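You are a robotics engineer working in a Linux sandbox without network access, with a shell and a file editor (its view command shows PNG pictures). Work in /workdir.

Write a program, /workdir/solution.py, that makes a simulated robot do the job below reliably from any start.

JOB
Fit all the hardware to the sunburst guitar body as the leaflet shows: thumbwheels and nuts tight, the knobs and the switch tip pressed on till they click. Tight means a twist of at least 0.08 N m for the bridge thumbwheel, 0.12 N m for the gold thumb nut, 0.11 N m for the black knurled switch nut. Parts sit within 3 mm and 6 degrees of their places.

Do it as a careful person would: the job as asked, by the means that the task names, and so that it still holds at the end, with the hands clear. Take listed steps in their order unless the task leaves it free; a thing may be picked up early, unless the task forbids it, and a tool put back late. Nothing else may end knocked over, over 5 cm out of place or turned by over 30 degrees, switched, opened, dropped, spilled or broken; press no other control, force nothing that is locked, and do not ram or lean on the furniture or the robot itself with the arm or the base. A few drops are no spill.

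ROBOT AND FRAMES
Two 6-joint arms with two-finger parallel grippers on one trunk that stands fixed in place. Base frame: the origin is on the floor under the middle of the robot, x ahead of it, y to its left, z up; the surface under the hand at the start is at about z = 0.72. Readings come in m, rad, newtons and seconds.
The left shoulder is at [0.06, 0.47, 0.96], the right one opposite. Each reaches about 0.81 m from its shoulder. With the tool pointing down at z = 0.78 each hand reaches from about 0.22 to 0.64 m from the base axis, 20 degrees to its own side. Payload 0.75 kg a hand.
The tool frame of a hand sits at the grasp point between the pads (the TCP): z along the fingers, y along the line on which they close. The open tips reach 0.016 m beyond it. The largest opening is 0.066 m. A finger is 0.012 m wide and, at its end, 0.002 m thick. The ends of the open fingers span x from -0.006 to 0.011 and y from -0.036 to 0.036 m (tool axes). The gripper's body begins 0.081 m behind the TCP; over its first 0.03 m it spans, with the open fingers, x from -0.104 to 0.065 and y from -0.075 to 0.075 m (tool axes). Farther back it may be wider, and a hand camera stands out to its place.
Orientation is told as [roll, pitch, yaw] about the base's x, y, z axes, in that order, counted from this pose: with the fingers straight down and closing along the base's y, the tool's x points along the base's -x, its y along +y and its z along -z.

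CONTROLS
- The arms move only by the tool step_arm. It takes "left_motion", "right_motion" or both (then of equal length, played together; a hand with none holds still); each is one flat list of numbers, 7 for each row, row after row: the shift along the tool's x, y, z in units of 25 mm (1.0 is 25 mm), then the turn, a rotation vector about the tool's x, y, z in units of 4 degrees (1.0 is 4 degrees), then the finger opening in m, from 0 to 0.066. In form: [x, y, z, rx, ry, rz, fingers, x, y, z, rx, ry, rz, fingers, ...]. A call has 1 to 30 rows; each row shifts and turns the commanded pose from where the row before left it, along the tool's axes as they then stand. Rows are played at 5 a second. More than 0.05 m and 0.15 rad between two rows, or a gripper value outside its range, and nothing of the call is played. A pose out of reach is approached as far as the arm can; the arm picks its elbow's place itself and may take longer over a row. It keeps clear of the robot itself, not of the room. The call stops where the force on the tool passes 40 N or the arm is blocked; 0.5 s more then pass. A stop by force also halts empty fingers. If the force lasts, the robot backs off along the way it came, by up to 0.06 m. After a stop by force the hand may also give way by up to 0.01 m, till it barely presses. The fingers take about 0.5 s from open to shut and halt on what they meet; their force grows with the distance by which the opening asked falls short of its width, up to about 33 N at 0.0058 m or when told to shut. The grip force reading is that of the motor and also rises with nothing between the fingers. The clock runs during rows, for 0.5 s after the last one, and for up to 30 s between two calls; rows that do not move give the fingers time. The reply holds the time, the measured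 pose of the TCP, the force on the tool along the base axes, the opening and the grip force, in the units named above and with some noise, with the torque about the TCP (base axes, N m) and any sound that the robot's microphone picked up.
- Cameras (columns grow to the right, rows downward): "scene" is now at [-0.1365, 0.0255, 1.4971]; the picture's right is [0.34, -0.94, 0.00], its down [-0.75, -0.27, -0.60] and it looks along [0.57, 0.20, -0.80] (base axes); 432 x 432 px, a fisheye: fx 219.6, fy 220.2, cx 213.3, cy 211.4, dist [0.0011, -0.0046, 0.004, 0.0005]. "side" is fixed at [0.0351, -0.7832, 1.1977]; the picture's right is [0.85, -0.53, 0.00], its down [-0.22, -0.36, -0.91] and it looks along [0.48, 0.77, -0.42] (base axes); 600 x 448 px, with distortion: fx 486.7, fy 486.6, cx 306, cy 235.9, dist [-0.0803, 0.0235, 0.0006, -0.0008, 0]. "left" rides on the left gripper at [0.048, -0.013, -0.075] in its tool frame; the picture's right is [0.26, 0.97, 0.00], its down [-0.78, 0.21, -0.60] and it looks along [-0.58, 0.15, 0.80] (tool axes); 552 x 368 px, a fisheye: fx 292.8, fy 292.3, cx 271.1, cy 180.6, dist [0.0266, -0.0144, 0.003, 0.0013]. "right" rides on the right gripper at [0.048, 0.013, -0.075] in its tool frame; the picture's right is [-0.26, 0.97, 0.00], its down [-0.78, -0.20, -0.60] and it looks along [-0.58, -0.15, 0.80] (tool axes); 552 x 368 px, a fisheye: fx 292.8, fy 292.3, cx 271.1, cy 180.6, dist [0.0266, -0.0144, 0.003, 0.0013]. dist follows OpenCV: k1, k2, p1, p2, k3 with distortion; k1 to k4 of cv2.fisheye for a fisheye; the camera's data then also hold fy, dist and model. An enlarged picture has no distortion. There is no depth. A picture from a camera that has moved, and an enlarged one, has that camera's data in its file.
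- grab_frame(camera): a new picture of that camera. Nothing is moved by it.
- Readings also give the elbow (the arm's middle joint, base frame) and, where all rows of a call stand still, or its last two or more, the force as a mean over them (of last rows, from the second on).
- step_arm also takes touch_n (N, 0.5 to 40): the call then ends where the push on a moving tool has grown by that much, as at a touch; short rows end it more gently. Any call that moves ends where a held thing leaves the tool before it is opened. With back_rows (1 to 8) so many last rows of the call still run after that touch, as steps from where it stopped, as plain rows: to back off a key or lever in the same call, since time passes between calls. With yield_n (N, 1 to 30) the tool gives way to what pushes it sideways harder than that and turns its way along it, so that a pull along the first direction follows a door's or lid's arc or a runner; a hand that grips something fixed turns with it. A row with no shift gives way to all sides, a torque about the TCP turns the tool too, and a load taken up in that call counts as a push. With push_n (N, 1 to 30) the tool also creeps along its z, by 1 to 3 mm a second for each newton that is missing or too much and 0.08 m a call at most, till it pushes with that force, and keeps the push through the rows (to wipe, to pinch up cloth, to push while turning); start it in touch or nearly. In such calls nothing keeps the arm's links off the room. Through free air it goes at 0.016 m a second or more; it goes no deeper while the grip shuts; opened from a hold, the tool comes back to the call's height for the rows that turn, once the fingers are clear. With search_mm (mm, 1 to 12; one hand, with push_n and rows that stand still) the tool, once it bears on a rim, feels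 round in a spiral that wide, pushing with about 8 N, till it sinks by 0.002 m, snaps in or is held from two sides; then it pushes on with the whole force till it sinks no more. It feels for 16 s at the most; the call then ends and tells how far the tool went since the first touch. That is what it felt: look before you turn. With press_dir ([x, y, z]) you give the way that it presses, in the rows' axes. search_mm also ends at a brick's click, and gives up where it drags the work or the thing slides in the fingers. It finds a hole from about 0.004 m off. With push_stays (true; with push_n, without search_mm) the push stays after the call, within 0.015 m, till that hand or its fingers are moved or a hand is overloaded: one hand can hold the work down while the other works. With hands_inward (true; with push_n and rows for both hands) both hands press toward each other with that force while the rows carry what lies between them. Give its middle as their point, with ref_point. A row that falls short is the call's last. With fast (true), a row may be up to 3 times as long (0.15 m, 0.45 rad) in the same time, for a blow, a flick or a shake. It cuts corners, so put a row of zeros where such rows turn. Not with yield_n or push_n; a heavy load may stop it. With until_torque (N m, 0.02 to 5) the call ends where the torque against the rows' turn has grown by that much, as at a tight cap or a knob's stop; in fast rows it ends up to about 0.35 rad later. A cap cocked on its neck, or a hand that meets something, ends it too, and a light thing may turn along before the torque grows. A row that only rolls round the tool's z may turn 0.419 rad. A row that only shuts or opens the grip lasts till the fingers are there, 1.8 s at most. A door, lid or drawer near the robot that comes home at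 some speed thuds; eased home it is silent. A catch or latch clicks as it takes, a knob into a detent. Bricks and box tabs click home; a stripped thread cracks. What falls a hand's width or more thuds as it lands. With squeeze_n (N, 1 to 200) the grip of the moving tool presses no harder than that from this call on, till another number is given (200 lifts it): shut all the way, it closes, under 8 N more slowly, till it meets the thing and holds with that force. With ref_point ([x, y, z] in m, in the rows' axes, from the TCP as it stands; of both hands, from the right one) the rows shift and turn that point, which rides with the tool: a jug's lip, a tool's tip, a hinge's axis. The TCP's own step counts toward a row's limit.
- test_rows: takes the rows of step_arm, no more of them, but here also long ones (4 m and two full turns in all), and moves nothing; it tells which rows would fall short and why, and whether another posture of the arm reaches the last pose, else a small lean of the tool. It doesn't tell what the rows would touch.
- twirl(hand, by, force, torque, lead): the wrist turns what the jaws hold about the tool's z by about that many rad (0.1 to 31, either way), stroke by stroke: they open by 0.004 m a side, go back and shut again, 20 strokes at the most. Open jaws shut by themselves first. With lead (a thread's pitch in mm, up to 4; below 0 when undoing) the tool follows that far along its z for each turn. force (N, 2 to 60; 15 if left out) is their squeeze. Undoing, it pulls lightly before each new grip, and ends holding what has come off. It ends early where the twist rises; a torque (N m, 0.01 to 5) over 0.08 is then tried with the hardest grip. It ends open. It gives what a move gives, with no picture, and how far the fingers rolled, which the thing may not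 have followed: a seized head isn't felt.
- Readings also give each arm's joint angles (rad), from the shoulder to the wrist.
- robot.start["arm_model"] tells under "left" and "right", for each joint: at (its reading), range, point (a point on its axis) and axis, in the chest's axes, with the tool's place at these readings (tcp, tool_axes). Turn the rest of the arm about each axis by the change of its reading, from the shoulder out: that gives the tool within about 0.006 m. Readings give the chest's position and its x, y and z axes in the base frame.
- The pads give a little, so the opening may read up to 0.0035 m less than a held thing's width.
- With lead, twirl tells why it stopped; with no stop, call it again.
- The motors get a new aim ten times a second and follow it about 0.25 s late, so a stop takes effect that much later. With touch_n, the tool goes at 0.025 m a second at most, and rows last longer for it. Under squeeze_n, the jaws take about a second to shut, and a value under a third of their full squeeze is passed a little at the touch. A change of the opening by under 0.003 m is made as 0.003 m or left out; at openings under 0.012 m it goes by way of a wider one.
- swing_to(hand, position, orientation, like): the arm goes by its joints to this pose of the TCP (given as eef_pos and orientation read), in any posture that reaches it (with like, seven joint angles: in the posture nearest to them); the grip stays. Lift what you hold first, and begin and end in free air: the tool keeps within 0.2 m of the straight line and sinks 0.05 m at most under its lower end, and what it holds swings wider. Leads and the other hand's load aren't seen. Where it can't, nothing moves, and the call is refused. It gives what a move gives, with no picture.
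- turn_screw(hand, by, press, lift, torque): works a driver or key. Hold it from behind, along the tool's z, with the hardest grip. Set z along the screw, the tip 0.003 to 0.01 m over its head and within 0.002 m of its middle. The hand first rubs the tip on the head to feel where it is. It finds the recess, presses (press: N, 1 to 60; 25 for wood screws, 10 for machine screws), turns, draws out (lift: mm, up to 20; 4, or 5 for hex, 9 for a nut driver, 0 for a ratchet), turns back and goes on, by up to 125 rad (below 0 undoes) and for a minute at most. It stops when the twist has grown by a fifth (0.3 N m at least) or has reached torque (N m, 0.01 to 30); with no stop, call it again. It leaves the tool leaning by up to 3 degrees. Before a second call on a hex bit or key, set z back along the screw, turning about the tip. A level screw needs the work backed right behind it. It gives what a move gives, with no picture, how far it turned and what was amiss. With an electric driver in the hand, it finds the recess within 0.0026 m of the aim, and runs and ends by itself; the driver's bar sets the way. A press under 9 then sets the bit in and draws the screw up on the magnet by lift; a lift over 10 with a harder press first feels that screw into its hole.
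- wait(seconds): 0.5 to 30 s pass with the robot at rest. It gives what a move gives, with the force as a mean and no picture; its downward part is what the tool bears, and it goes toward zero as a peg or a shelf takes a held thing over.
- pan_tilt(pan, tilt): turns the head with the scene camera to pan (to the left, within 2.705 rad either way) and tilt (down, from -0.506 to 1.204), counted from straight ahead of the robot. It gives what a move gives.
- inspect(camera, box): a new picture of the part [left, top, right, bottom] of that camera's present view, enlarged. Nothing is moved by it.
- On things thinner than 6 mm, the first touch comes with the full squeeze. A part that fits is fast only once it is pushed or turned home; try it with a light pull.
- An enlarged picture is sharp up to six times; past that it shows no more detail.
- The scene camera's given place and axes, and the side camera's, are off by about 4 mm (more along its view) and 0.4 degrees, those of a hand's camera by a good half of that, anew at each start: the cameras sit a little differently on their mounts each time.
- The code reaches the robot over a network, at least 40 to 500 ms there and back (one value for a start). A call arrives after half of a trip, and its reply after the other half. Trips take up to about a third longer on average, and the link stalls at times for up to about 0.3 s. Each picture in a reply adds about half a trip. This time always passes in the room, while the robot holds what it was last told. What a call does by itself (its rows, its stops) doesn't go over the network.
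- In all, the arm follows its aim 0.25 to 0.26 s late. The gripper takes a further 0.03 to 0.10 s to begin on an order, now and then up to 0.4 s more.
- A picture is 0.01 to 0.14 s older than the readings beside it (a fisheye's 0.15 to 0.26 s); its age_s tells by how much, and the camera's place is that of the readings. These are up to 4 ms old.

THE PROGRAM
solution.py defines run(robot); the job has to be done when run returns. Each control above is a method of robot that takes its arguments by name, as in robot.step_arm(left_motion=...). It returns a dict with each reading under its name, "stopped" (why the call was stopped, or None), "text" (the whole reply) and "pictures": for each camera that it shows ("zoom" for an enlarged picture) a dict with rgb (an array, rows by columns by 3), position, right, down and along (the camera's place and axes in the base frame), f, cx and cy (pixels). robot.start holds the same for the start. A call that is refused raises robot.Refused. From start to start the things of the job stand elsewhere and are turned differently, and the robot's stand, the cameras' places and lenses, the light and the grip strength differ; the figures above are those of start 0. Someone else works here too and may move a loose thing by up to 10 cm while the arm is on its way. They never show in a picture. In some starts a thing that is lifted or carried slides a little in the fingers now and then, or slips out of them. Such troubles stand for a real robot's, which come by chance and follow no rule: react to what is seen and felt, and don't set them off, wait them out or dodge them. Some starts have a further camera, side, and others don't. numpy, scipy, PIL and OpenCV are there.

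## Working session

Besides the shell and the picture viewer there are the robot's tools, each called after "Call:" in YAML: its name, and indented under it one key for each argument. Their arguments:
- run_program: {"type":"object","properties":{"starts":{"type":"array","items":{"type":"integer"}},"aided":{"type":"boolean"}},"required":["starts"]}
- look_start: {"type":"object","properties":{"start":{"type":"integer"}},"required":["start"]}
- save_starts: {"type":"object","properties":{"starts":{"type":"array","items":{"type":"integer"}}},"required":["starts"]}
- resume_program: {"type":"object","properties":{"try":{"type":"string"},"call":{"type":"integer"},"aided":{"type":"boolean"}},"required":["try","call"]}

Start 0 reads:
clock: 0.0
left_eef_pos: [0.2596, 0.128, 1.0769]
left_orientation: [0.016, 0.007, -0.004]
left_contact_force: [-0.7, -0.3, -0.4]
left_moment: [0.0, 0.02, 0.0]
left_finger_gap: 0.066
left_grip_force: 0.0
left_joint angles: [1.044, 0.14, 0.0, 1.339, 0.0, 1.682, 1.038]
left_elbow: [0.111, 0.3829, 1.2489]
right_eef_pos: [0.3055, -0.177, 1.0671]
right_orientation: [-0.011, 0.009, 0.004]
right_contact_force: [-0.1, 0.1, -0.1]
right_moment: [0.02, -0.01, 0.01]
right_finger_gap: 0.066
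right_grip_force: 0.0
right_joint angles: [0.873, 0.087, 0.0, 1.44, 0.0, 1.628, 0.867]
right_elbow: [0.1153, -0.4039, 1.254]
chest position: [-0.0, -0.0001, 0.9599]
chest axes: [[1.0, -0.0002, 0.0], [0.0002, 1.0, 0.0], [0.0, 0.0, 1.0]]
head pan, tilt: [0.347, 0.925]
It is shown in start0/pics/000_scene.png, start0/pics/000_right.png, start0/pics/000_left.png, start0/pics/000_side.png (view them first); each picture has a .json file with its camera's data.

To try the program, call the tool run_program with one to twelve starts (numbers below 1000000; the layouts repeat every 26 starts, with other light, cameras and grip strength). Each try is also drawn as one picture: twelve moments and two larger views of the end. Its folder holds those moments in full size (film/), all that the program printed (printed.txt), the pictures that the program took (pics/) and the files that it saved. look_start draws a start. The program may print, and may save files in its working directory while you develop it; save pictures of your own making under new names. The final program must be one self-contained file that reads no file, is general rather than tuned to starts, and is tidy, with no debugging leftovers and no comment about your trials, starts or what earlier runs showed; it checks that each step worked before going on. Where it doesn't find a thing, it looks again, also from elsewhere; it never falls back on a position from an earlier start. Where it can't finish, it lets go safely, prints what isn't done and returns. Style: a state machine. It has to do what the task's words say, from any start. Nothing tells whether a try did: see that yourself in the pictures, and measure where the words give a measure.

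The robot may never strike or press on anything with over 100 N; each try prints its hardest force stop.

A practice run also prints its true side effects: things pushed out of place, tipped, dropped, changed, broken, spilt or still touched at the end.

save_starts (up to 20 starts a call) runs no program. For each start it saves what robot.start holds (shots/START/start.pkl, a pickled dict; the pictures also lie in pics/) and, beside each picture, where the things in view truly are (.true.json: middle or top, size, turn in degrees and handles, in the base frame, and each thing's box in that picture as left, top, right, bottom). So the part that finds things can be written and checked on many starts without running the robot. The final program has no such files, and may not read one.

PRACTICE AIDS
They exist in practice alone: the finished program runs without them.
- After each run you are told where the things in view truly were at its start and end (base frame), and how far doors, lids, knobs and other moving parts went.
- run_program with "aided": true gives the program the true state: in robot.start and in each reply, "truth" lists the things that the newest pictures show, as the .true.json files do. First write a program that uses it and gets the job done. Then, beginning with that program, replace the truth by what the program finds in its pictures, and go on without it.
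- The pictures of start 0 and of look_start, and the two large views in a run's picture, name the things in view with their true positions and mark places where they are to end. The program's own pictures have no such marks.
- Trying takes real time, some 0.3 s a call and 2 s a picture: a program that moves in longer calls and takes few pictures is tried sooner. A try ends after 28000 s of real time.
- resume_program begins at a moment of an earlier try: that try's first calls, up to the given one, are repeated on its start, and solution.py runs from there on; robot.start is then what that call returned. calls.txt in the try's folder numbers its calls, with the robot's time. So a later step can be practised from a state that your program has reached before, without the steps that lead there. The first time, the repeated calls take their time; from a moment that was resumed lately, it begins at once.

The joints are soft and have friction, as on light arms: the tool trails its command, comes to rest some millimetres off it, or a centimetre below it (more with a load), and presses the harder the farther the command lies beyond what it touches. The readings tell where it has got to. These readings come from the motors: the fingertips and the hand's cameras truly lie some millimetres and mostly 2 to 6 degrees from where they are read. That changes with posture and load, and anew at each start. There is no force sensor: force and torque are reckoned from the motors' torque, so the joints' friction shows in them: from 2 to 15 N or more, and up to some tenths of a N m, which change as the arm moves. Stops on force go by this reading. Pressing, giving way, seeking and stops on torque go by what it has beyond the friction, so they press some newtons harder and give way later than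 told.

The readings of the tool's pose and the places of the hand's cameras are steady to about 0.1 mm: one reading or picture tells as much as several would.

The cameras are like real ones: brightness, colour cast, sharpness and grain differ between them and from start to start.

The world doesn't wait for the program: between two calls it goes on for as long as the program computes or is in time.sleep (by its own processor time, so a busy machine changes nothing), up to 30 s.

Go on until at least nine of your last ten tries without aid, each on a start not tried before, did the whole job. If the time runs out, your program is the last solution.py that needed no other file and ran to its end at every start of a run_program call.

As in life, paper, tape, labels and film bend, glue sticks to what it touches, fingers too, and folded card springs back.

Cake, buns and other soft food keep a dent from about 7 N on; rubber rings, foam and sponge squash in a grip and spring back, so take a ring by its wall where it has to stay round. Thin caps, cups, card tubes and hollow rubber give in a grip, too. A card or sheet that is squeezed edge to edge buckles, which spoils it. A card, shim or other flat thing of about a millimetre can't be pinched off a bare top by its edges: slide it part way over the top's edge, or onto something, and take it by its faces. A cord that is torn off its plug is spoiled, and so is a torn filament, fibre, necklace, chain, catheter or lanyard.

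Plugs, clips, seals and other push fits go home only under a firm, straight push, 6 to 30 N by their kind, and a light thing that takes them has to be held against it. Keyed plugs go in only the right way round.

```bash
cd /workdir; ls -laR . | head -50; for f in start0/pics/*.json; do echo $f; cat $f; echo; done; nproc; free -g; python3 -V; python3 -c "import numpy, scipy, cv2, PIL; print(numpy.__version__, scipy.__version__, cv2.__version__, PIL.__version__)"; pip list 2>/dev/null
```

```text
.:
total 16
drwxr-xr-x  4 agent agent 4096 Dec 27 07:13 .
drwxr-xr-x 22 root  root  4096 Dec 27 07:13 ..
drwxr-xr-x  2 agent agent 4096 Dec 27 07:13 pics
drwxr-xr-x  3 agent agent 4096 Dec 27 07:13 start0

./pics:
total 8
drwxr-xr-x 2 agent agent 4096 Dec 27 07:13 .
drwxr-xr-x 4 agent agent 4096 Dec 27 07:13 ..

./start0:
total 12
drwxr-xr-x 3 agent agent 4096 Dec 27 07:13 .
drwxr-xr-x 4 agent agent 4096 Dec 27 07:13 ..
drwxr-xr-x 2 agent agent 4096 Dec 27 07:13 pics

./start0/pics:
total 1352
drwxr-xr-x 2 agent agent   4096 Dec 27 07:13 .
drwxr-xr-x 3 agent agent   4096 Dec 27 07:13 ..
-rw-r--r-- 1 agent agent    272 Jan  1  1970 000_left.json
-rw-r--r-- 1 agent agent 320547 Jan  1  1970 000_left.png
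-rw-r--r-- 1 agent agent    272 Jan  1  1970 000_right.json
-rw-r--r-- 1 agent agent 346791 Jan  1  1970 000_right.png
-rw-r--r-- 1 agent agent    274 Jan  1  1970 000_scene.json
-rw-r--r-- 1 agent agent 272202 Jan  1  1970 000_scene.png
-rw-r--r-- 1 agent agent    278 Jan  1  1970 000_side.json
-rw-r--r-- 1 agent agent 411218 Jan  1  1970 000_side.png
start0/pics/000_left.json
{"position": [0.2129, 0.1148, 1.1524], "right": [-0.2523, 0.9675, 0.0172], "down": [0.7802, 0.1929, 0.595], "along": [0.5723, 0.1636, -0.8035], "f": 292.8, "cx": 271.1, "cy": 180.6, "fy": 292.3, "dist": [0.0266, -0.0144, 0.003, 0.0013], "model": "fisheye", "age_s": 0.206}
start0/pics/000_right.json
{"position": [0.2589, -0.164, 1.1418], "right": [0.2518, 0.9677, -0.012], "down": [0.7808, -0.1958, 0.5933], "along": [0.5717, -0.1587, -0.805], "f": 292.8, "cx": 271.1, "cy": 180.6, "fy": 292.3, "dist": [0.0266, -0.0144, 0.003, 0.0013], "model": "fisheye", "age_s": 0.17}
start0/pics/000_scene.json
{"position": [-0.1365, 0.0255, 1.4971], "right": [0.3395, -0.9406, 0.0], "down": [-0.7513, -0.2712, -0.6016], "along": [0.5659, 0.2043, -0.7988], "f": 219.6, "cx": 213.3, "cy": 211.4, "fy": 220.2, "dist": [0.0011, -0.0046, 0.004, 0.0005], "model": "fisheye", "age_s": 0.219}
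start0/pics/000_side.json
{"position": [0.0351, -0.7832, 1.1977], "right": [0.8461, -0.5331, 0.0], "down": [-0.2248, -0.3568, -0.9067], "along": [0.4834, 0.7672, -0.4217], "f": 486.7, "cx": 306.0, "cy": 235.9, "fy": 486.6, "dist": [-0.0803, 0.0235, 0.0006, -0.0008, 0], "model": "radial", "age_s": 0.047}
2
               total        used        free      shared  buff/cache   available
Mem:               3           0           3           0           0           3
Swap:              0           0           0
Python 3.13.15
2.3.5 1.16.1 4.12.0 12.3.0
```

View /workdir/start0/pics/000_scene.png

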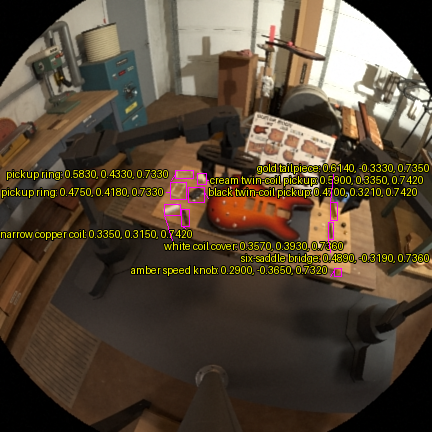

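View /workdir/start0/pics/000_right.png

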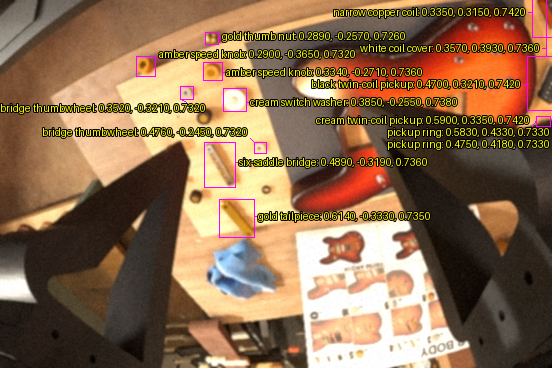

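View /workdir/start0/pics/000_left.png

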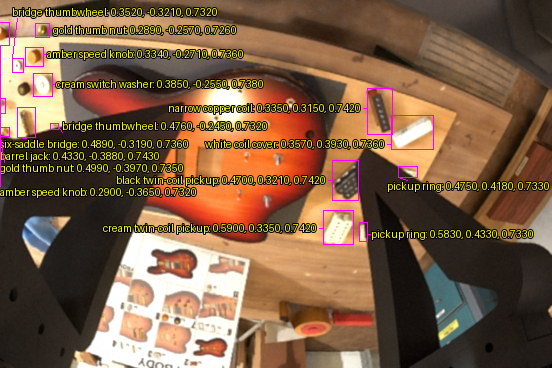

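View /workdir/start0/pics/000_side.png

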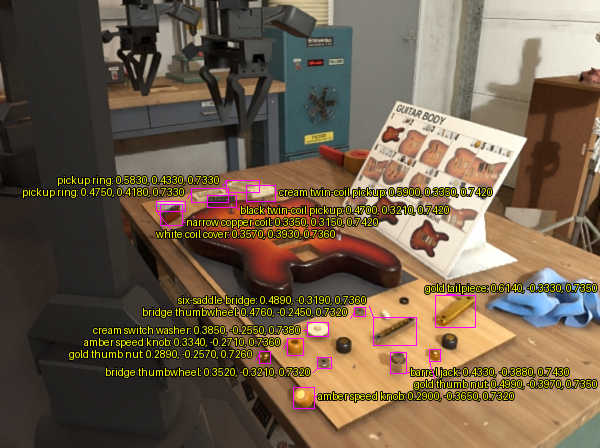

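Call:
save_starts:
  starts: [0,1,2,3,4,5,6,7]

```text
shots/0: start.pkl, pics/000_scene.true.json, pics/000_right.true.json, pics/000_left.true.json, pics/000_side.true.json
shots/1: start.pkl, pics/000_scene.true.json, pics/000_right.true.json, pics/000_left.true.json, pics/000_side.true.json
shots/2: start.pkl, pics/000_scene.true.json, pics/000_right.true.json, pics/000_left.true.json, pics/000_side.true.json
shots/3: start.pkl, pics/000_scene.true.json, pics/000_right.true.json, pics/000_left.true.json, pics/000_side.true.json
shots/4: start.pkl, pics/000_scene.true.json, pics/000_right.true.json, pics/000_left.true.json, pics/000_side.true.json
shots/5: start.pkl, pics/000_scene.true.json, pics/000_right.true.json, pics/000_left.true.json, pics/000_side.true.json
shots/6: start.pkl, pics/000_scene.true.json, pics/000_right.true.json, pics/000_left.true.json, pics/000_side.true.json
shots/7: start.pkl, pics/000_scene.true.json, pics/000_right.true.json, pics/000_left.true.json, pics/000_side.true.json
```

Call:
look_start:
  start: 1

```text
clock: 0.0
left_eef_pos: [0.3152, 0.1597, 1.0833]
left_orientation: [0.01, 0.01, -0.003]
left_contact_force: [0.1, 0.7, 0.2]
left_moment: [0.0, 0.02, 0.05]
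left_finger_gap: 0.066
left_grip_force: 0.2
left_joint angles: [0.881, 0.161, 0.0, 1.288, 0.002, 1.709, 0.878]
left_elbow: [0.1281, 0.387, 1.2469]
right_eef_pos: [0.3355, -0.1072, 1.0281]
right_orientation: [-0.012, 0.01, 0.006]
right_contact_force: [-0.4, 0.6, 0.5]
right_moment: [-0.04, 0.02, -0.01]
right_finger_gap: 0.066
right_grip_force: 0.1
right_joint angles: [0.922, 0.351, 0.0, 1.197, 0.002, 1.609, 0.916]
right_elbow: [0.1562, -0.3429, 1.221]
chest position: [0.0001, 0.0001, 0.9599]
chest axes: [[1.0, -0.0002, 0.0], [0.0002, 1.0, 0.0], [0.0, 0.0, 1.0]]
head pan, tilt: [0.318, 1.075]
pictures: runs/002_start1/pics/000_scene.png, runs/002_start1/pics/000_right.png, runs/002_start1/pics/000_left.png, runs/002_start1/pics/000_side.png
```

```bash
cd /workdir; ls -R shots/0; cat shots/0/pics/000_side.true.json; echo; cat shots/0/pics/000_scene.true.json; python3 -c "
import pickle
d=pickle.load(open('shots/0/start.pkl','rb'))
for k,v in d.items():
    if k=='pictures':
        for c,p in v.items(): print(c,{a:(b if a!='rgb' else b.shape) for a,b in p.items()})
    else: print(k,':',v)
"
```

```text
shots/0:
pics
start.pkl

shots/0/pics:
000_left.json
000_left.png
000_left.true.json
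000_right.json
000_right.png
000_right.true.json
000_scene.json
000_scene.png
000_scene.true.json
000_side.json
000_side.png
000_side.true.json
{"time_s": 0.0, "things": [{"name": "cream twin-coil pickup", "centre": [0.59, 0.335, 0.742], "size": [0.038, 0.07, 0.027], "yaw": -90.0, "tilt": 0, "foot_top_z": [0.729, 0.756], "box": [246, 185, 275, 201]}, {"name": "pickup ring", "centre": [0.583, 0.433, 0.733], "size": [0.047, 0.089, 0.009], "yaw": 25.0, "tilt": 0, "foot_top_z": [0.729, 0.738], "box": [226, 180, 259, 192]}, {"name": "black twin-coil pickup", "centre": [0.47, 0.321, 0.742], "size": [0.038, 0.07, 0.027], "yaw": -117.0, "tilt": 0, "foot_top_z": [0.729, 0.756], "box": [207, 195, 236, 207]}, {"name": "pickup ring", "centre": [0.475, 0.418, 0.733], "size": [0.047, 0.089, 0.009], "yaw": -90.0, "tilt": 0, "foot_top_z": [0.729, 0.738], "box": [191, 188, 228, 202]}, {"name": "narrow copper coil", "centre": [0.335, 0.315, 0.742], "size": [0.016, 0.066, 0.027], "yaw": -53.0, "tilt": 0, "foot_top_z": [0.729, 0.756], "box": [160, 204, 182, 225]}, {"name": "white coil cover", "centre": [0.357, 0.393, 0.736], "size": [0.021, 0.071, 0.014], "yaw": 47.0, "tilt": 0, "foot_top_z": [0.729, 0.743], "box": [156, 201, 185, 211]}, {"name": "six-saddle bridge", "centre": [0.489, -0.319, 0.736], "size": [0.014, 0.09, 0.014], "yaw": -84.0, "tilt": 0, "foot_top_z": [0.729, 0.743], "box": [373, 317, 416, 345]}, {"name": "gold tailpiece", "centre": [0.614, -0.333, 0.735], "size": [0.019, 0.104, 0.012], "yaw": -78.0, "tilt": 0, "foot_top_z": [0.729, 0.741], "box": [435, 295, 475, 327]}, {"name": "cream switch washer", "centre": [0.385, -0.255, 0.738], "size": [0.034, 0.034, 0.002], "yaw": -90.0, "tilt": 0, "foot_top_z": [0.737, 0.739], "box": [307, 322, 328, 336]}, {"name": "barrel jack", "centre":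 [0.433, -0.388, 0.743], "size": [0.022, 0.022, 0.028], "yaw": 87.0, "tilt": 0, "foot_top_z": [0.729, 0.757], "box": [390, 352, 406, 373]}, {"name": "bridge thumbwheel", "centre": [0.352, -0.321, 0.732], "size": [0.019, 0.019, 0.006], "yaw": 8.0, "tilt": 0, "foot_top_z": [0.729, 0.735], "box": [317, 357, 331, 368]}, {"name": "gold thumb nut", "centre": [0.289, -0.257, 0.726], "size": [0.016, 0.016, 0.012], "yaw": 31.0, "tilt": 0, "foot_top_z": [0.72, 0.732], "box": [259, 351, 270, 363]}, {"name": "bridge thumbwheel", "centre": [0.476, -0.245, 0.732], "size": [0.019, 0.019, 0.006], "yaw": -173.0, "tilt": 0, "foot_top_z": [0.729, 0.735], "box": [354, 307, 365, 316]}, {"name": "gold thumb nut", "centre": [0.499, -0.397, 0.735], "size": [0.016, 0.016, 0.012], "yaw": -109.0, "tilt": 0, "foot_top_z": [0.729, 0.741], "box": [429, 349, 440, 361]}, {"name": "amber speed knob", "centre": [0.334, -0.271, 0.736], "size": [0.024, 0.024, 0.015], "yaw": 22.0, "tilt": 0, "foot_top_z": [0.729, 0.744], "box": [287, 338, 303, 355]}, {"name": "amber speed knob", "centre": [0.29, -0.365, 0.732], "size": [0.024, 0.024, 0.015], "yaw": 153.0, "tilt": 30, "foot_top_z": [0.718, 0.747], "box": [293, 387, 314, 408]}]}
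{"time_s": 0.0, "things": [{"name": "cream twin-coil pickup", "centre": [0.59, 0.335, 0.742], "size": [0.038, 0.07, 0.027], "yaw": -90.0, "tilt": 0, "foot_top_z": [0.729, 0.756], "box": [197, 173, 206, 184]}, {"name": "pickup ring", "centre": [0.583, 0.433, 0.733], "size": [0.047, 0.089, 0.009], "yaw": 25.0, "tilt": 0, "foot_top_z": [0.729, 0.738], "box": [175, 170, 193, 178]}, {"name": "black twin-coil pickup", "centre": [0.47, 0.321, 0.742], "size": [0.038, 0.07, 0.027], "yaw": -117.0, "tilt": 0, "foot_top_z": [0.729, 0.756], "box": [188, 187, 204, 202]}, {"name": "pickup ring", "centre": [0.475, 0.418, 0.733], "size": [0.047, 0.089, 0.009], "yaw": -90.0, "tilt": 0, "foot_top_z": [0.729, 0.738], "box": [170, 182, 186, 199]}, {"name": "narrow copper coil", "centre": [0.335, 0.315, 0.742], "size": [0.016, 0.066, 0.027], "yaw": -53.0, "tilt": 0, "foot_top_z": [0.729, 0.756], "box": [181, 209, 189, 226]}, {"name": "white coil cover", "centre": [0.357, 0.393, 0.736], "size": [0.021, 0.071, 0.014], "yaw": 47.0, "tilt": 0, "foot_top_z": [0.729, 0.743], "box": [164, 204, 180, 215]}, {"name": "six-saddle bridge", "centre": [0.489, -0.319, 0.736], "size": [0.014, 0.09, 0.014], "yaw": -84.0, "tilt": 0, "foot_top_z": [0.729, 0.743], "box": [328, 222, 333, 239]}, {"name": "gold tailpiece", "centre": [0.614, -0.333, 0.735], "size": [0.019, 0.104, 0.012], "yaw": -78.0, "tilt": 0, "foot_top_z": [0.729, 0.741], "box": [330, 202, 337, 220]}, {"name": "cream switch washer", "centre": [0.385, -0.255, 0.738], "size": [0.034, 0.034, 0.002], "yaw": -90.0, "tilt": 0, "foot_top_z": [0.737, 0.739]}, {"name": "barrel jack", "centre": [0.433, -0.388, 0.743], "size": [0.022, 0.022, 0.028], "yaw": 87.0, "tilt": 0, "foot_top_z": [0.729, 0.757]}, {"name": "bridge thumbwheel", "centre": [0.352, -0.321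, 0.732], "size": [0.019, 0.019, 0.006], "yaw": 8.0, "tilt": 0, "foot_top_z": [0.729, 0.735]}, {"name": "gold thumb nut", "centre": [0.289, -0.257, 0.726], "size": [0.016, 0.016, 0.012], "yaw": 31.0, "tilt": 0, "foot_top_z": [0.72, 0.732]}, {"name": "bridge thumbwheel", "centre": [0.476, -0.245, 0.732], "size": [0.019, 0.019, 0.006], "yaw": -173.0, "tilt": 0, "foot_top_z": [0.729, 0.735]}, {"name": "gold thumb nut", "centre": [0.499, -0.397, 0.735], "size": [0.016, 0.016, 0.012], "yaw": -109.0, "tilt": 0, "foot_top_z": [0.729, 0.741]}, {"name": "amber speed knob", "centre": [0.334, -0.271, 0.736], "size": [0.024, 0.024, 0.015], "yaw": 22.0, "tilt": 0, "foot_top_z": [0.729, 0.744]}, {"name": "amber speed knob", "centre": [0.29, -0.365, 0.732], "size": [0.024, 0.024, 0.015], "yaw": 153.0, "tilt": 30, "foot_top_z": [0.718, 0.747], "box": [334, 268, 341, 276]}]}stopped : None
text : clock: 0.0
left_eef_pos: [0.2596, 0.128, 1.0769]
left_orientation: [0.016, 0.007, -0.004]
left_contact_force: [-0.7, -0.3, -0.4]
left_moment: [0.0, 0.02, 0.0]
left_finger_gap: 0.066
left_grip_force: 0.0
left_joint angles: [1.044, 0.14, 0.0, 1.339, 0.0, 1.682, 1.038]
left_elbow: [0.111, 0.3829, 1.2489]
right_eef_pos: [0.3055, -0.177, 1.0671]
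right_orientation: [-0.011, 0.009, 0.004]
right_contact_force: [-0.1, 0.1, -0.1]
right_moment: [0.02, -0.01, 0.01]
right_finger_gap: 0.066
right_grip_force: 0.0
right_joint angles: [0.873, 0.087, 0.0, 1.44, 0.0, 1.628, 0.867]
right_elbow: [0.1153, -0.4039, 1.254]
chest position: [-0.0, -0.0001, 0.9599]
chest axes: [[1.0, -0.0002, 0.0], [0.0002, 1.0, 0.0], [0.0, 0.0, 1.0]]
head pan, tilt: [0.347, 0.925]
clock : 0.0
left_eef_pos : [0.2596, 0.128, 1.0769]
left_orientation : [0.016, 0.007, -0.004]
left_contact_force : [-0.7, -0.3, -0.4]
left_moment : [0.0, 0.02, 0.0]
left_finger_gap : 0.066
left_grip_force : 0.0
left_joint angles : [1.044, 0.14, 0.0, 1.339, 0.0, 1.682, 1.038]
left_elbow : [0.111, 0.3829, 1.2489]
right_eef_pos : [0.3055, -0.177, 1.0671]
right_orientation : [-0.011, 0.009, 0.004]
right_contact_force : [-0.1, 0.1, -0.1]
right_moment : [0.02, -0.01, 0.01]
right_finger_gap : 0.066
right_grip_force : 0.0
right_joint angles : [0.873, 0.087, 0.0, 1.44, 0.0, 1.628, 0.867]
right_elbow : [0.1153, -0.4039, 1.254]
chest position : [-0.0, -0.0001, 0.9599]
chest axes : [[1.0, -0.0002, 0.0], [0.0002, 1.0, 0.0], [0.0, 0.0, 1.0]]
head pan, tilt : [0.347, 0.925]
scene {'position': array([-0.1365,  0.0255,  1.4971]), 'right': array([ 0.3395, -0.9406,  0.    ]), 'down': array([-0.7513, -0.2712, -0.6016]), 'along': array([ 0.5659,  0.2043, -0.7988]), 'f': 219.6, 'cx': 213.3, 'cy': 211.4, 'fy': 220.2, 'dist': array([ 0.0011, -0.0046,  0.004 ,  0.0005]), 'model': 'fisheye', 'age_s': 0.219, 'rgb': (432, 432, 3)}
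right {'position': array([ 0.2589, -0.164 ,  1.1418]), 'right': array([ 0.2518,  0.9677, -0.012 ]), 'down': array([ 0.7808, -0.1958,  0.5933]), 'along': array([ 0.5717, -0.1587, -0.805 ]), 'f': 292.8, 'cx': 271.1, 'cy': 180.6, 'fy': 292.3, 'dist': array([ 0.0266, -0.0144,  0.003 ,  0.0013]), 'model': 'fisheye', 'age_s': 0.17, 'rgb': (368, 552, 3)}
left {'position': array([0.2129, 0.1148, 1.1524]), 'right': array([-0.2523,  0.9675,  0.0172]), 'down': array([0.7802, 0.1929, 0.595 ]), 'along': array([ 0.5723,  0.1636, -0.8035]), 'f': 292.8, 'cx': 271.1, 'cy': 180.6, 'fy': 292.3, 'dist': array([ 0.0266, -0.0144,  0.003 ,  0.0013]), 'model': 'fisheye', 'age_s': 0.206, 'rgb': (368, 552, 3)}
side {'position': array([ 0.0351, -0.7832,  1.1977]), 'right': array([ 0.8461, -0.5331,  0.    ]), 'down': array([-0.2248, -0.3568, -0.9067]), 'along': array([ 0.4834,  0.7672, -0.4217]), 'f': 486.7, 'cx': 306.0, 'cy': 235.9, 'fy': 486.6, 'dist': array([-0.0803,  0.0235,  0.0006, -0.0008,  0.    ]), 'model': 'radial', 'age_s': 0.047, 'rgb': (448, 600, 3)}
arm_model : {'left': {'at': [1.04301, 0.13928, 0.0, 1.33814, -0.00052, 1.68162, 1.03847], 'range': [[-3.05433, 3.05433], [-1.81514, 1.22173], [0.0, 0.0], [0.03491, 3.10669], [-3.05433, 3.05433], [-1.8326, 2.19911], [-3.05433, 3.05433]], 'point': [[0.06, 0.47, -0.048], [0.06, 0.47, 0.0], [0.06, 0.47, 0.0], [0.1107, 0.3831, 0.2888], [0.211, 0.211, 0.3075], [0.2611, 0.125, 0.3168], [0.2602, 0.1266, 0.2121]], 'axis': [[0.0, 0.0, -1.0], [0.8639, 0.5036, 0.0], [0.0, 0.0, 0.0], [0.8639, 0.5036, 0.0], [-0.5014, 0.8602, -0.0933], [0.8639, 0.5037, 0.0005], [0.0084, -0.0153, 0.9998]], 'slides': [False, False, False, False, False, False, False], 'tcp': [0.2595, 0.1281, 0.1171], 'tool_axes': [[-1.0, 0.0036, 0.0076], [0.0037, 0.9999, 0.0153], [-0.0076,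 0.0153, -0.9999]]}, 'right': {'at': [0.87319, 0.08744, 0.0, 1.44007, -0.00017, 1.62857, 0.8683], 'range': [[-3.05433, 3.05433], [-1.81514, 1.22173], [0.0, 0.0], [0.03491, 3.10669], [-3.05433, 3.05433], [-1.8326, 2.19911], [-3.05433, 3.05433]], 'point': [[0.06, -0.47, -0.0481], [0.06, -0.47, 0.0], [0.06, -0.47, 0.0], [0.115, -0.4045, 0.2936], [0.2433, -0.2513, 0.3023], [0.3075, -0.1748, 0.3066], [0.3065, -0.1759, 0.2019]], 'axis': [[0.0, 0.0, 1.0], [-0.7663, 0.6424, 0.0], [0.0, 0.0, 0.0], [-0.7663, 0.6424, 0.0], [0.6418, 0.7656, 0.0432], [-0.7663, 0.6425, -0.0001], [-0.0092, -0.0112, -0.9999]], 'slides': [False, False, False, False, False, False, False], 'tcp': [0.3057, -0.177, 0.1069], 'tool_axes': [[-1.0, -0.004, 0.0085], [-0.0041, 0.9999, -0.0112], [-0.0084, -0.0112, -0.9999]]}}
```

View /workdir/runs/002_start1/pics/000_side.png

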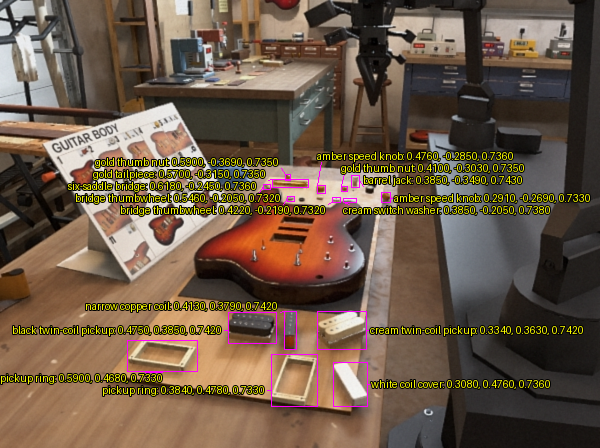

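```bash
cd /workdir; cat > solution.py <<'EOF'
import numpy as np
def run(robot):
    r = robot.inspect(camera="side", box=[360, 90, 530, 270])
    print(r["text"])
    print({k:(v if k!='rgb' else v.shape) for k,v in r["pictures"]["zoom"].items()})
    r = robot.inspect(camera="side", box=[370, 95, 460, 185])
    r = robot.inspect(camera="side", box=[435, 110, 530, 205])
    r = robot.inspect(camera="side", box=[350, 160, 445, 255])
    r = robot.inspect(camera="side", box=[410, 175, 505, 270])
    r = robot.inspect(camera="right", box=[290, 215, 470, 368])
    r = robot.inspect(camera="left", box=[80, 220, 260, 368])
    r = robot.inspect(camera="left", box=[150, 60, 350, 250])
    r = robot.inspect(camera="side", box=[250, 280, 480, 420])
    r = robot.inspect(camera="side", box=[150, 170, 400, 310])
EOF
```

```text
(no output)
```

Call:
run_program:
  starts: [0]

```text
start 0: the program ran to its end; ended at 3 s after 10 calls; force stops 0; side effects: none; picture: runs/003_start0/film.png
truly, at the start (base frame, m): cream twin-coil pickup middle [0.59, 0.335, 0.742], turned -90.0 degrees; pickup ring middle [0.583, 0.433, 0.733], turned 25.0 degrees; black twin-coil pickup middle [0.47, 0.321, 0.742], turned -117.0 degrees; pickup ring middle [0.475, 0.418, 0.733], turned -90.0 degrees; narrow copper coil middle [0.335, 0.315, 0.742], turned -53.0 degrees; white coil cover middle [0.357, 0.393, 0.736], turned 47.0 degrees; six-saddle bridge middle [0.489, -0.319, 0.736], turned -84.0 degrees; gold tailpiece middle [0.614, -0.333, 0.735], turned -78.0 degrees; cream switch washer middle [0.385, -0.255, 0.738], turned -90.0 degrees; barrel jack middle [0.433, -0.388, 0.743], turned 87.0 degrees; bridge thumbwheel middle [0.352, -0.321, 0.732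], turned 8.0 degrees; gold thumb nut middle [0.289, -0.257, 0.726], turned 31.0 degrees; bridge thumbwheel middle [0.476, -0.245, 0.732], turned -173.0 degrees; gold thumb nut middle [0.499, -0.397, 0.735], turned -109.0 degrees; amber speed knob middle [0.334, -0.271, 0.736], turned 22.0 degrees; amber speed knob middle [0.29, -0.365, 0.732], turned 153.0 degrees
truly, at the end (base frame, m): cream twin-coil pickup middle [0.59, 0.335, 0.742], turned -90.0 degrees; pickup ring middle [0.583, 0.433, 0.733], turned 25.0 degrees; black twin-coil pickup middle [0.47, 0.321, 0.742], turned -117.0 degrees; pickup ring middle [0.475, 0.418, 0.733], turned -90.0 degrees; narrow copper coil middle [0.335, 0.315, 0.742], turned -53.0 degrees; white coil cover middle [0.357, 0.393, 0.736], turned 47.0 degrees; six-saddle bridge middle [0.489, -0.319, 0.736], turned -84.0 degrees; gold tailpiece middle [0.614, -0.333, 0.735], turned -78.0 degrees; cream switch washer middle [0.385, -0.255, 0.738], turned -90.0 degrees; barrel jack middle [0.433, -0.388, 0.743], turned 87.0 degrees; bridge thumbwheel middle [0.352, -0.321, 0.732], turned 8.0 degrees; gold thumb nut middle [0.289, -0.257, 0.726], turned 31.0 degrees; bridge thumbwheel middle [0.476, -0.245, 0.732], turned -173.0 degrees; gold thumb nut middle [0.499, -0.397, 0.735], turned -109.0 degrees; amber speed knob middle [0.334, -0.271, 0.736], turned 22.0 degrees; amber speed knob middle [0.29, -0.365, 0.732], turned 153.0 degrees
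2.42 times; it has an f, cx and cy of its own
{'position': array([ 0.0351, -0.7832,  1.1977]), 'right': array([ 0.8461, -0.5331,  0.    ]), 'down': array([-0.2248, -0.3568, -0.9067]), 'along': array([ 0.4834,  0.7672, -0.4217]), 'f': 1179.9, 'cx': -44.1, 'cy': 362.6, 'age_s': 0.031, 'rgb': (447, 600, 3)}
```

```bash
cd /workdir; ls -R runs/003_start0; cat runs/003_start0/calls.txt
```

```text
runs/003_start0:
calls.txt
film
film.png
pics
printed.txt
solution.py

runs/003_start0/film:
00_0s.png
01_0s.png
02_0s.png
03_0s.png
04_0s.png
05_0s.png
06_3s.png
07_3s.png
08_3s.png
09_3s.png
10_3s.png
11_3s.png

runs/003_start0/pics:
000_left.json
000_left.png
000_right.json
000_right.png
000_scene.json
000_scene.png
000_side.json
000_side.png
001_zoom.json
001_zoom.png
002_zoom.json
002_zoom.png
003_zoom.json
003_zoom.png
004_zoom.json
004_zoom.png
005_zoom.json
005_zoom.png
006_zoom.json
006_zoom.png
007_zoom.json
007_zoom.png
008_zoom.json
008_zoom.png
009_zoom.json
009_zoom.png
010_zoom.json
010_zoom.png
1 0.1 s inspect
2 0.5 s inspect
3 0.8 s inspect
4 1.1 s inspect
5 1.4 s inspect
6 1.6 s inspect
7 1.9 s inspect
8 2.2 s inspect
9 2.5 s inspect
10 2.8 s inspect
```

View /workdir/runs/003_start0/pics/001_zoom.png

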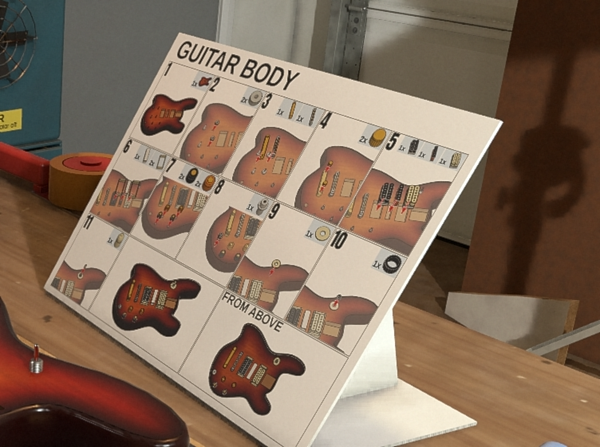

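View /workdir/runs/003_start0/pics/002_zoom.png

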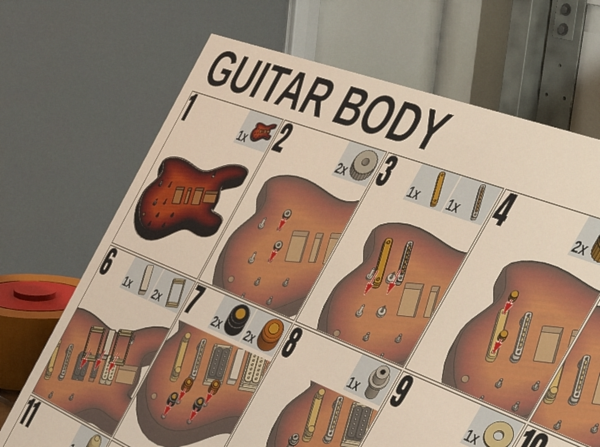

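View /workdir/runs/003_start0/pics/006_zoom.png

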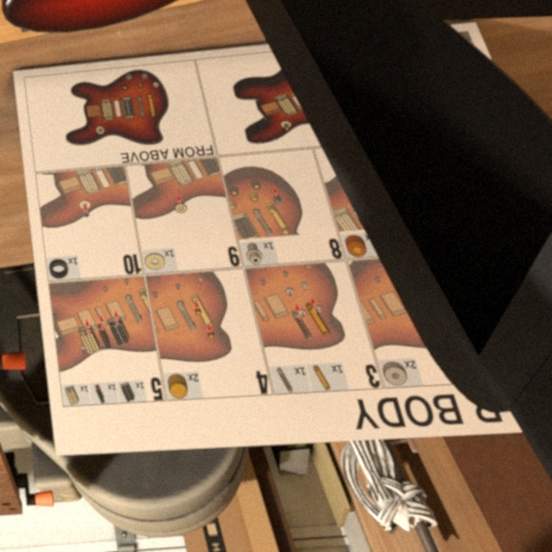

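View /workdir/runs/003_start0/pics/009_zoom.png

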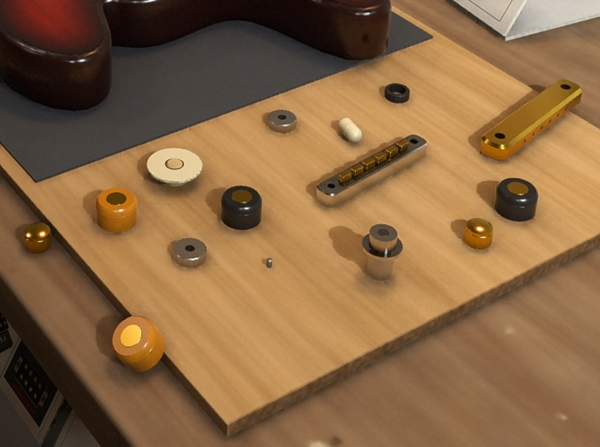

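View /workdir/runs/003_start0/film.png

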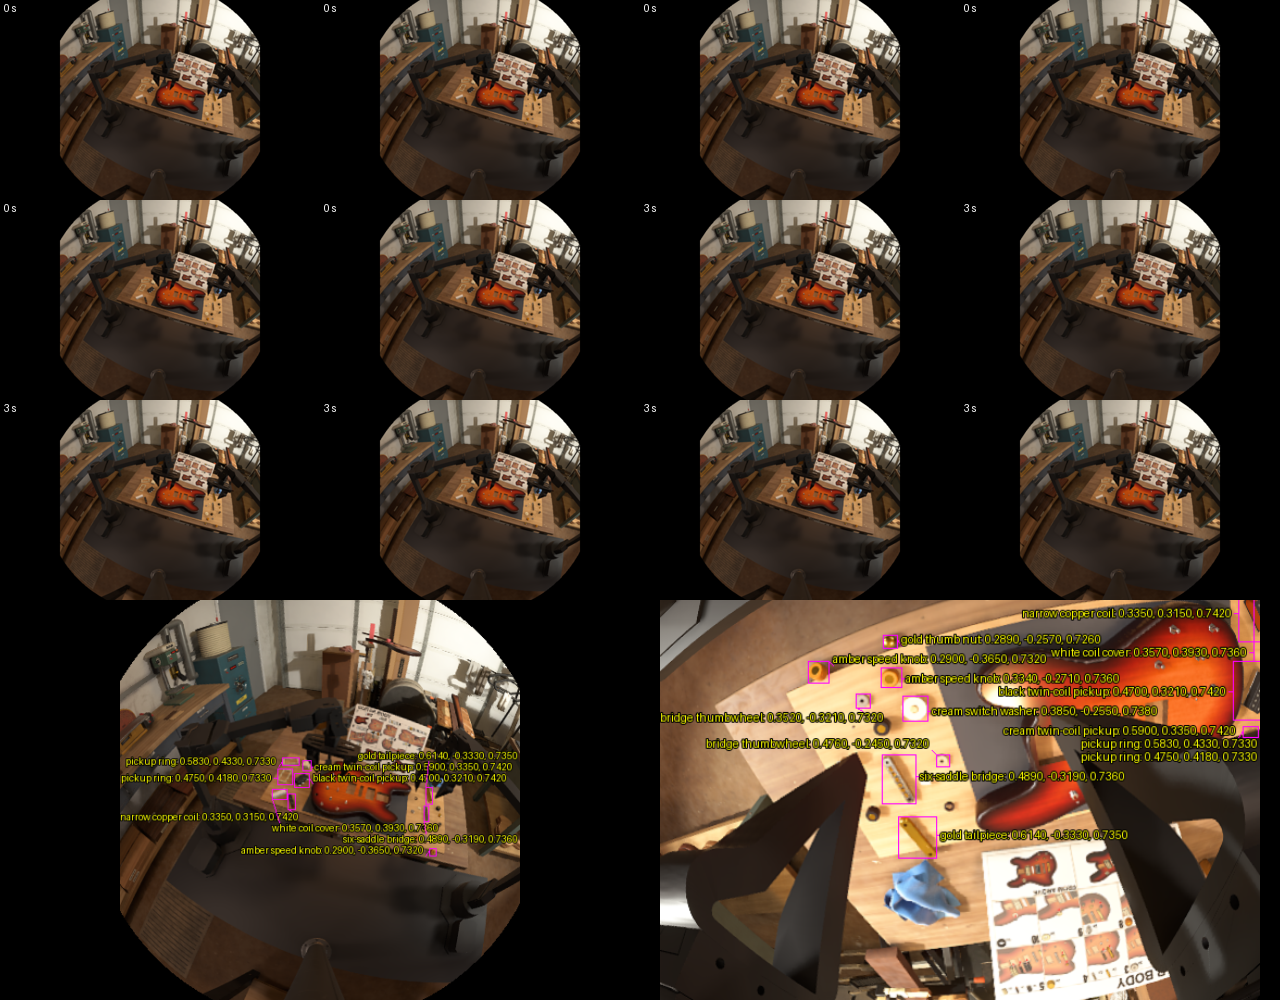

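```bash
mkdir -p /workdir/dev; cd /workdir; cat > dev/base0.py <<'EOF'
import numpy as np, time, pickle
from scipy.spatial.transform import Rotation as Rot
R0 = np.diag([-1.0, 1.0, -1.0])
def rpy2R(o):
    return Rot.from_euler("xyz", o).as_matrix() @ R0
def R2rpy(R):
    return Rot.from_matrix(R @ R0).as_euler("xyz")
class Arm:
    def __init__(s, robot, hand):
        s.robot, s.hand = robot, hand
        s.r = robot.start
        s.p = np.array(s.r[hand + "_eef_pos"]); s.R = rpy2R(s.r[hand + "_orientation"]); s.gap = 0.066
    def meas(s):
        return np.array(s.r[s.hand + "_eef_pos"]), rpy2R(s.r[s.hand + "_orientation"])
    def go(s, p, R=None, gap=None, step=0.03, hold=0, **kw):
        p = np.array(p, float); R = s.R if R is None else R
        gap = s.gap if gap is None else gap
        rv = Rot.from_matrix(s.R.T @ R).as_rotvec()
        n = int(max(1, np.ceil(np.linalg.norm(p - s.p) / step), np.ceil(np.linalg.norm(rv) / 0.12)))
        rows = []; Rc = s.R.copy()
        for i in range(n):
            rows += list(Rc.T @ (p - s.p) / n / 0.025) + list(rv / n / np.radians(4)) + [gap]
            Rc = Rc @ Rot.from_rotvec(rv / n).as_matrix()
        rows += ([0] * 6 + [gap]) * hold
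        t = time.time()
        s.r = s.robot.step_arm(**{s.hand + "_motion": [float(x) for x in rows]}, **kw)
        s.p, s.R, s.gap = p, R, gap
        mp, mR = s.meas()
        print(s.hand, "go", np.round(p, 4), "err", np.round((mp - p) * 1000, 1), np.round(np.degrees(Rot.from_matrix(mR @ R.T).as_rotvec()), 2), "F", s.r[s.hand + "_contact_force"], "stop", s.r["stopped"], list(s.r["pictures"]), "%.2f" % (time.time() - t))
        return s.r
EOF
cat dev/base0.py > solution.py; cat >> solution.py <<'EOF'
def run(robot):
    a = Arm(robot, "right")
    r = a.go([0.50, -0.02, 0.95], rpy2R([0, -0.35, 0]), gap=0.0)
    print(r["text"])
    robot.grab_frame(camera="right")
    for y in (-0.08, 0.0, 0.08):
        a.go([0.56, y, 0.93], rpy2R([0, -0.1, 0]), gap=0.066)
        robot.grab_frame(camera="right")
        robot.inspect(camera="right", box=[140, 40, 420, 320])
    for y in (0.15, 0.05, -0.05):
        a.go([0.42, y, 0.86], rpy2R([0, 0.3, 0]), gap=0.066)
        robot.grab_frame(camera="right")
        robot.inspect(camera="right", box=[140, 0, 420, 280])
EOF
```

```text
(no output)
```

Call:
run_program:
  starts: [0]
  aided: true

```text
start 0: the program ran to its end; ended at 14 s after 20 calls; force stops 0; side effects: none; picture: runs/004_start0/film.png
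truly, at the start (base frame, m): cream twin-coil pickup middle [0.59, 0.335, 0.742], turned -90.0 degrees; pickup ring middle [0.583, 0.433, 0.733], turned 25.0 degrees; black twin-coil pickup middle [0.47, 0.321, 0.742], turned -117.0 degrees; pickup ring middle [0.475, 0.418, 0.733], turned -90.0 degrees; narrow copper coil middle [0.335, 0.315, 0.742], turned -53.0 degrees; white coil cover middle [0.357, 0.393, 0.736], turned 47.0 degrees; six-saddle bridge middle [0.489, -0.319, 0.736], turned -84.0 degrees; gold tailpiece middle [0.614, -0.333, 0.735], turned -78.0 degrees; cream switch washer middle [0.385, -0.255, 0.738], turned -90.0 degrees; barrel jack middle [0.433, -0.388, 0.743], turned 87.0 degrees; bridge thumbwheel middle [0.352, -0.321, 0.732], turned 8.0 degrees; gold thumb nut middle [0.289, -0.257, 0.726], turned 31.0 degrees; bridge thumbwheel middle [0.476, -0.245, 0.732], turned -173.0 degrees; gold thumb nut middle [0.499, -0.397, 0.735], turned -109.0 degrees; amber speed knob middle [0.334, -0.271, 0.736], turned 22.0 degrees; amber speed knob middle [0.29, -0.365, 0.732], turned 153.0 degrees
truly, at the end (base frame, m): cream twin-coil pickup middle [0.59, 0.335, 0.742], turned -90.0 degrees; pickup ring middle [0.583, 0.433, 0.733], turned 25.0 degrees; black twin-coil pickup middle [0.47, 0.321, 0.742], turned -117.0 degrees; pickup ring middle [0.475, 0.418, 0.733], turned -90.0 degrees; narrow copper coil middle [0.335, 0.315, 0.742], turned -53.0 degrees; white coil cover middle [0.357, 0.393, 0.736], turned 47.0 degrees; six-saddle bridge middle [0.489, -0.319, 0.736], turned -84.0 degrees; gold tailpiece middle [0.614, -0.333, 0.735], turned -78.0 degrees; cream switch washer middle [0.385, -0.255, 0.738], turned -90.0 degrees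; barrel jack middle [0.433, -0.388, 0.743], turned 87.0 degrees; bridge thumbwheel middle [0.352, -0.321, 0.732], turned 8.0 degrees; gold thumb nut middle [0.289, -0.257, 0.726], turned 31.0 degrees; bridge thumbwheel middle [0.476, -0.245, 0.732], turned -173.0 degrees; gold thumb nut middle [0.499, -0.397, 0.735], turned -109.0 degrees; amber speed knob middle [0.334, -0.271, 0.736], turned 22.0 degrees; amber speed knob middle [0.29, -0.365, 0.732], turned 153.0 degrees
right go [ 0.5  -0.02  0.95] err [-4.9 -3.8  4. ] [0.38 0.63 0.25] F [-1.0, -2.0, 1.0] stop None [] 3.02
clock: 2.7
left_eef_pos: [0.2595, 0.128, 1.077]
left_orientation: [0.016, 0.009, -0.004]
left_contact_force: [-0.7, 0.7, -0.4]
left_moment: [-0.06, -0.11, 0.0]
left_finger_gap: 0.066
left_grip_force: 0.0
left_joint angles: [1.044, 0.14, 0.0, 1.337, 0.0, 1.682, 1.038]
left_elbow: [0.111, 0.3829, 1.2489]
right_eef_pos: [0.4951, -0.0238, 0.954]
right_orientation: [0.007, -0.339, 0.002]
right_contact_force: [-1.0, -2.0, 1.0]
right_moment: [0.13, -0.03, 0.01]
right_finger_gap: 0.0
right_grip_force: 25.7
right_joint angles: [0.878, 1.052, 0.0, 0.229, -0.253, 1.632, 0.829]
right_elbow: [0.2448, -0.247, 1.057]
right hand out of reach, approached as far as the arm can: row 10 (row 10: the arm is stretched; short by 0.008 m and 0.017 rad)
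right joints allow a turn about the tool's z of: [2.094, -3.84]
chest position: [-0.0, -0.0001, 0.9599]
chest axes: [[1.0, 0.0, 0.0], [0.0, 1.0, 0.0], [0.0, 0.0, 1.0]]
head pan, tilt: [0.347, 0.925]
right go [ 0.56 -0.08  0.93] err [-58.5  46.3  10.3] [ -0.54 -11.69   0.06] F [-0.1, -0.3, -1.0] stop None [] 1.28
right go [0.56 0.   0.93] err [-58.8 -33.   13.3] [ -0.26 -11.86   0.11] F [-0.5, -1.1, -0.3] stop None [] 0.93
right go [0.56 0.08 0.93] err [ -59.7 -112.    13.6] [ -0.26 -11.98   0.11] F [0.0, -0.7, -1.2] stop None [] 0.71
right go [0.42 0.15 0.86] err [  45.4 -161.5   48.6] [ -0.51 -28.59   0.54] F [1.9, 3.2, -2.2] stop None [] 0.99
right go [0.42 0.05 0.86] err [  46.6 -164.1   49. ] [ -0.75 -27.96  -0.19] F [7.2, 7.3, 0.4] stop None [] 1.20
right go [ 0.42 -0.05  0.86] err [  45.9 -163.    52.5] [ -0.32 -28.02  -0.1 ] F [7.2, 4.6, -0.5] stop None [] 1.24
```

```bash
cd /workdir; ls runs/004_start0/pics; cat runs/004_start0/calls.txt; cat > dev/mont.py <<'EOF'
import sys
from PIL import Image, ImageDraw
def mont(files, out, cols=3, w=None):
    ims=[Image.open(f).convert('RGB') for f in files]
    if w: ims=[i.resize((w,int(i.height*w/i.width)),Image.LANCZOS) for i in ims]
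    W=max(i.width for i in ims); H=max(i.height for i in ims)
    rows=(len(ims)+cols-1)//cols
    M=Image.new('RGB',(W*cols,H*rows))
    for k,(i,f) in enumerate(zip(ims,files)):
        M.paste(i,((k%cols)*W,(k//cols)*H)); ImageDraw.Draw(M).text(((k%cols)*W+3,(k//cols)*H+3),f.split('/')[-1],fill=(0,255,0))
    M.save(out)
if __name__=='__main__':
    mont(sys.argv[4:], sys.argv[1], int(sys.argv[2]), int(sys.argv[3]) or None)
EOF
python3 dev/mont.py /tmp/m.png 3 0 runs/004_start0/pics/0{01,02,03,08,09,13}_*.png
```

```text
000_left.json
000_left.png
000_right.json
000_right.png
000_scene.json
000_scene.png
000_side.json
000_side.png
002_right.json
002_right.png
004_right.json
004_right.png
005_zoom.json
005_zoom.png
008_right.json
008_right.png
009_zoom.json
009_zoom.png
011_right.json
011_right.png
012_zoom.json
012_zoom.png
014_right.json
014_right.png
015_zoom.json
015_zoom.png
018_right.json
018_right.png
019_zoom.json
019_zoom.png
021_right.json
021_right.png
022_zoom.json
022_zoom.png
1 2.7 s step_arm
2 2.9 s grab_frame
3 4.3 s step_arm
4 4.5 s grab_frame
5 4.8 s inspect
6 5.8 s step_arm
7 6.0 s grab_frame
8 6.3 s inspect
9 7.3 s step_arm
10 7.5 s grab_frame
11 7.8 s inspect
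12 9.0 s step_arm
13 9.2 s grab_frame
14 9.4 s inspect
15 11.2 s step_arm
16 11.4 s grab_frame
17 11.7 s inspect
18 13.2 s step_arm
19 13.4 s grab_frame
20 13.7 s inspectTraceback (most recent call last):
  File "/workdir/dev/mont.py", line 13, in <module>
    mont(sys.argv[4:], sys.argv[1], int(sys.argv[2]), int(sys.argv[3]) or None)
    ~~~~^^^^^^^^^^^^^^^^^^^^^^^^^^^^^^^^^^^^^^^^^^^^^^^^^^^^^^^^^^^^^^^^^^^^^^^
  File "/workdir/dev/mont.py", line 4, in mont
    ims=[Image.open(f).convert('RGB') for f in files]
         ~~~~~~~~~~^^^
    fp = builtins.open(filename, "rb")
FileNotFoundError: [Errno 2] No such file or directory: 'runs/004_start0/pics/001_*.png'
```

View /tmp/m.png

```text
The path /tmp/m.png does not exist. Please provide a valid path.
```

```bash
cd /workdir; python3 dev/mont.py /tmp/m.png 3 0 runs/004_start0/pics/0{02,04,05,09,18,22}_*.png
```

```text
(no output)
```

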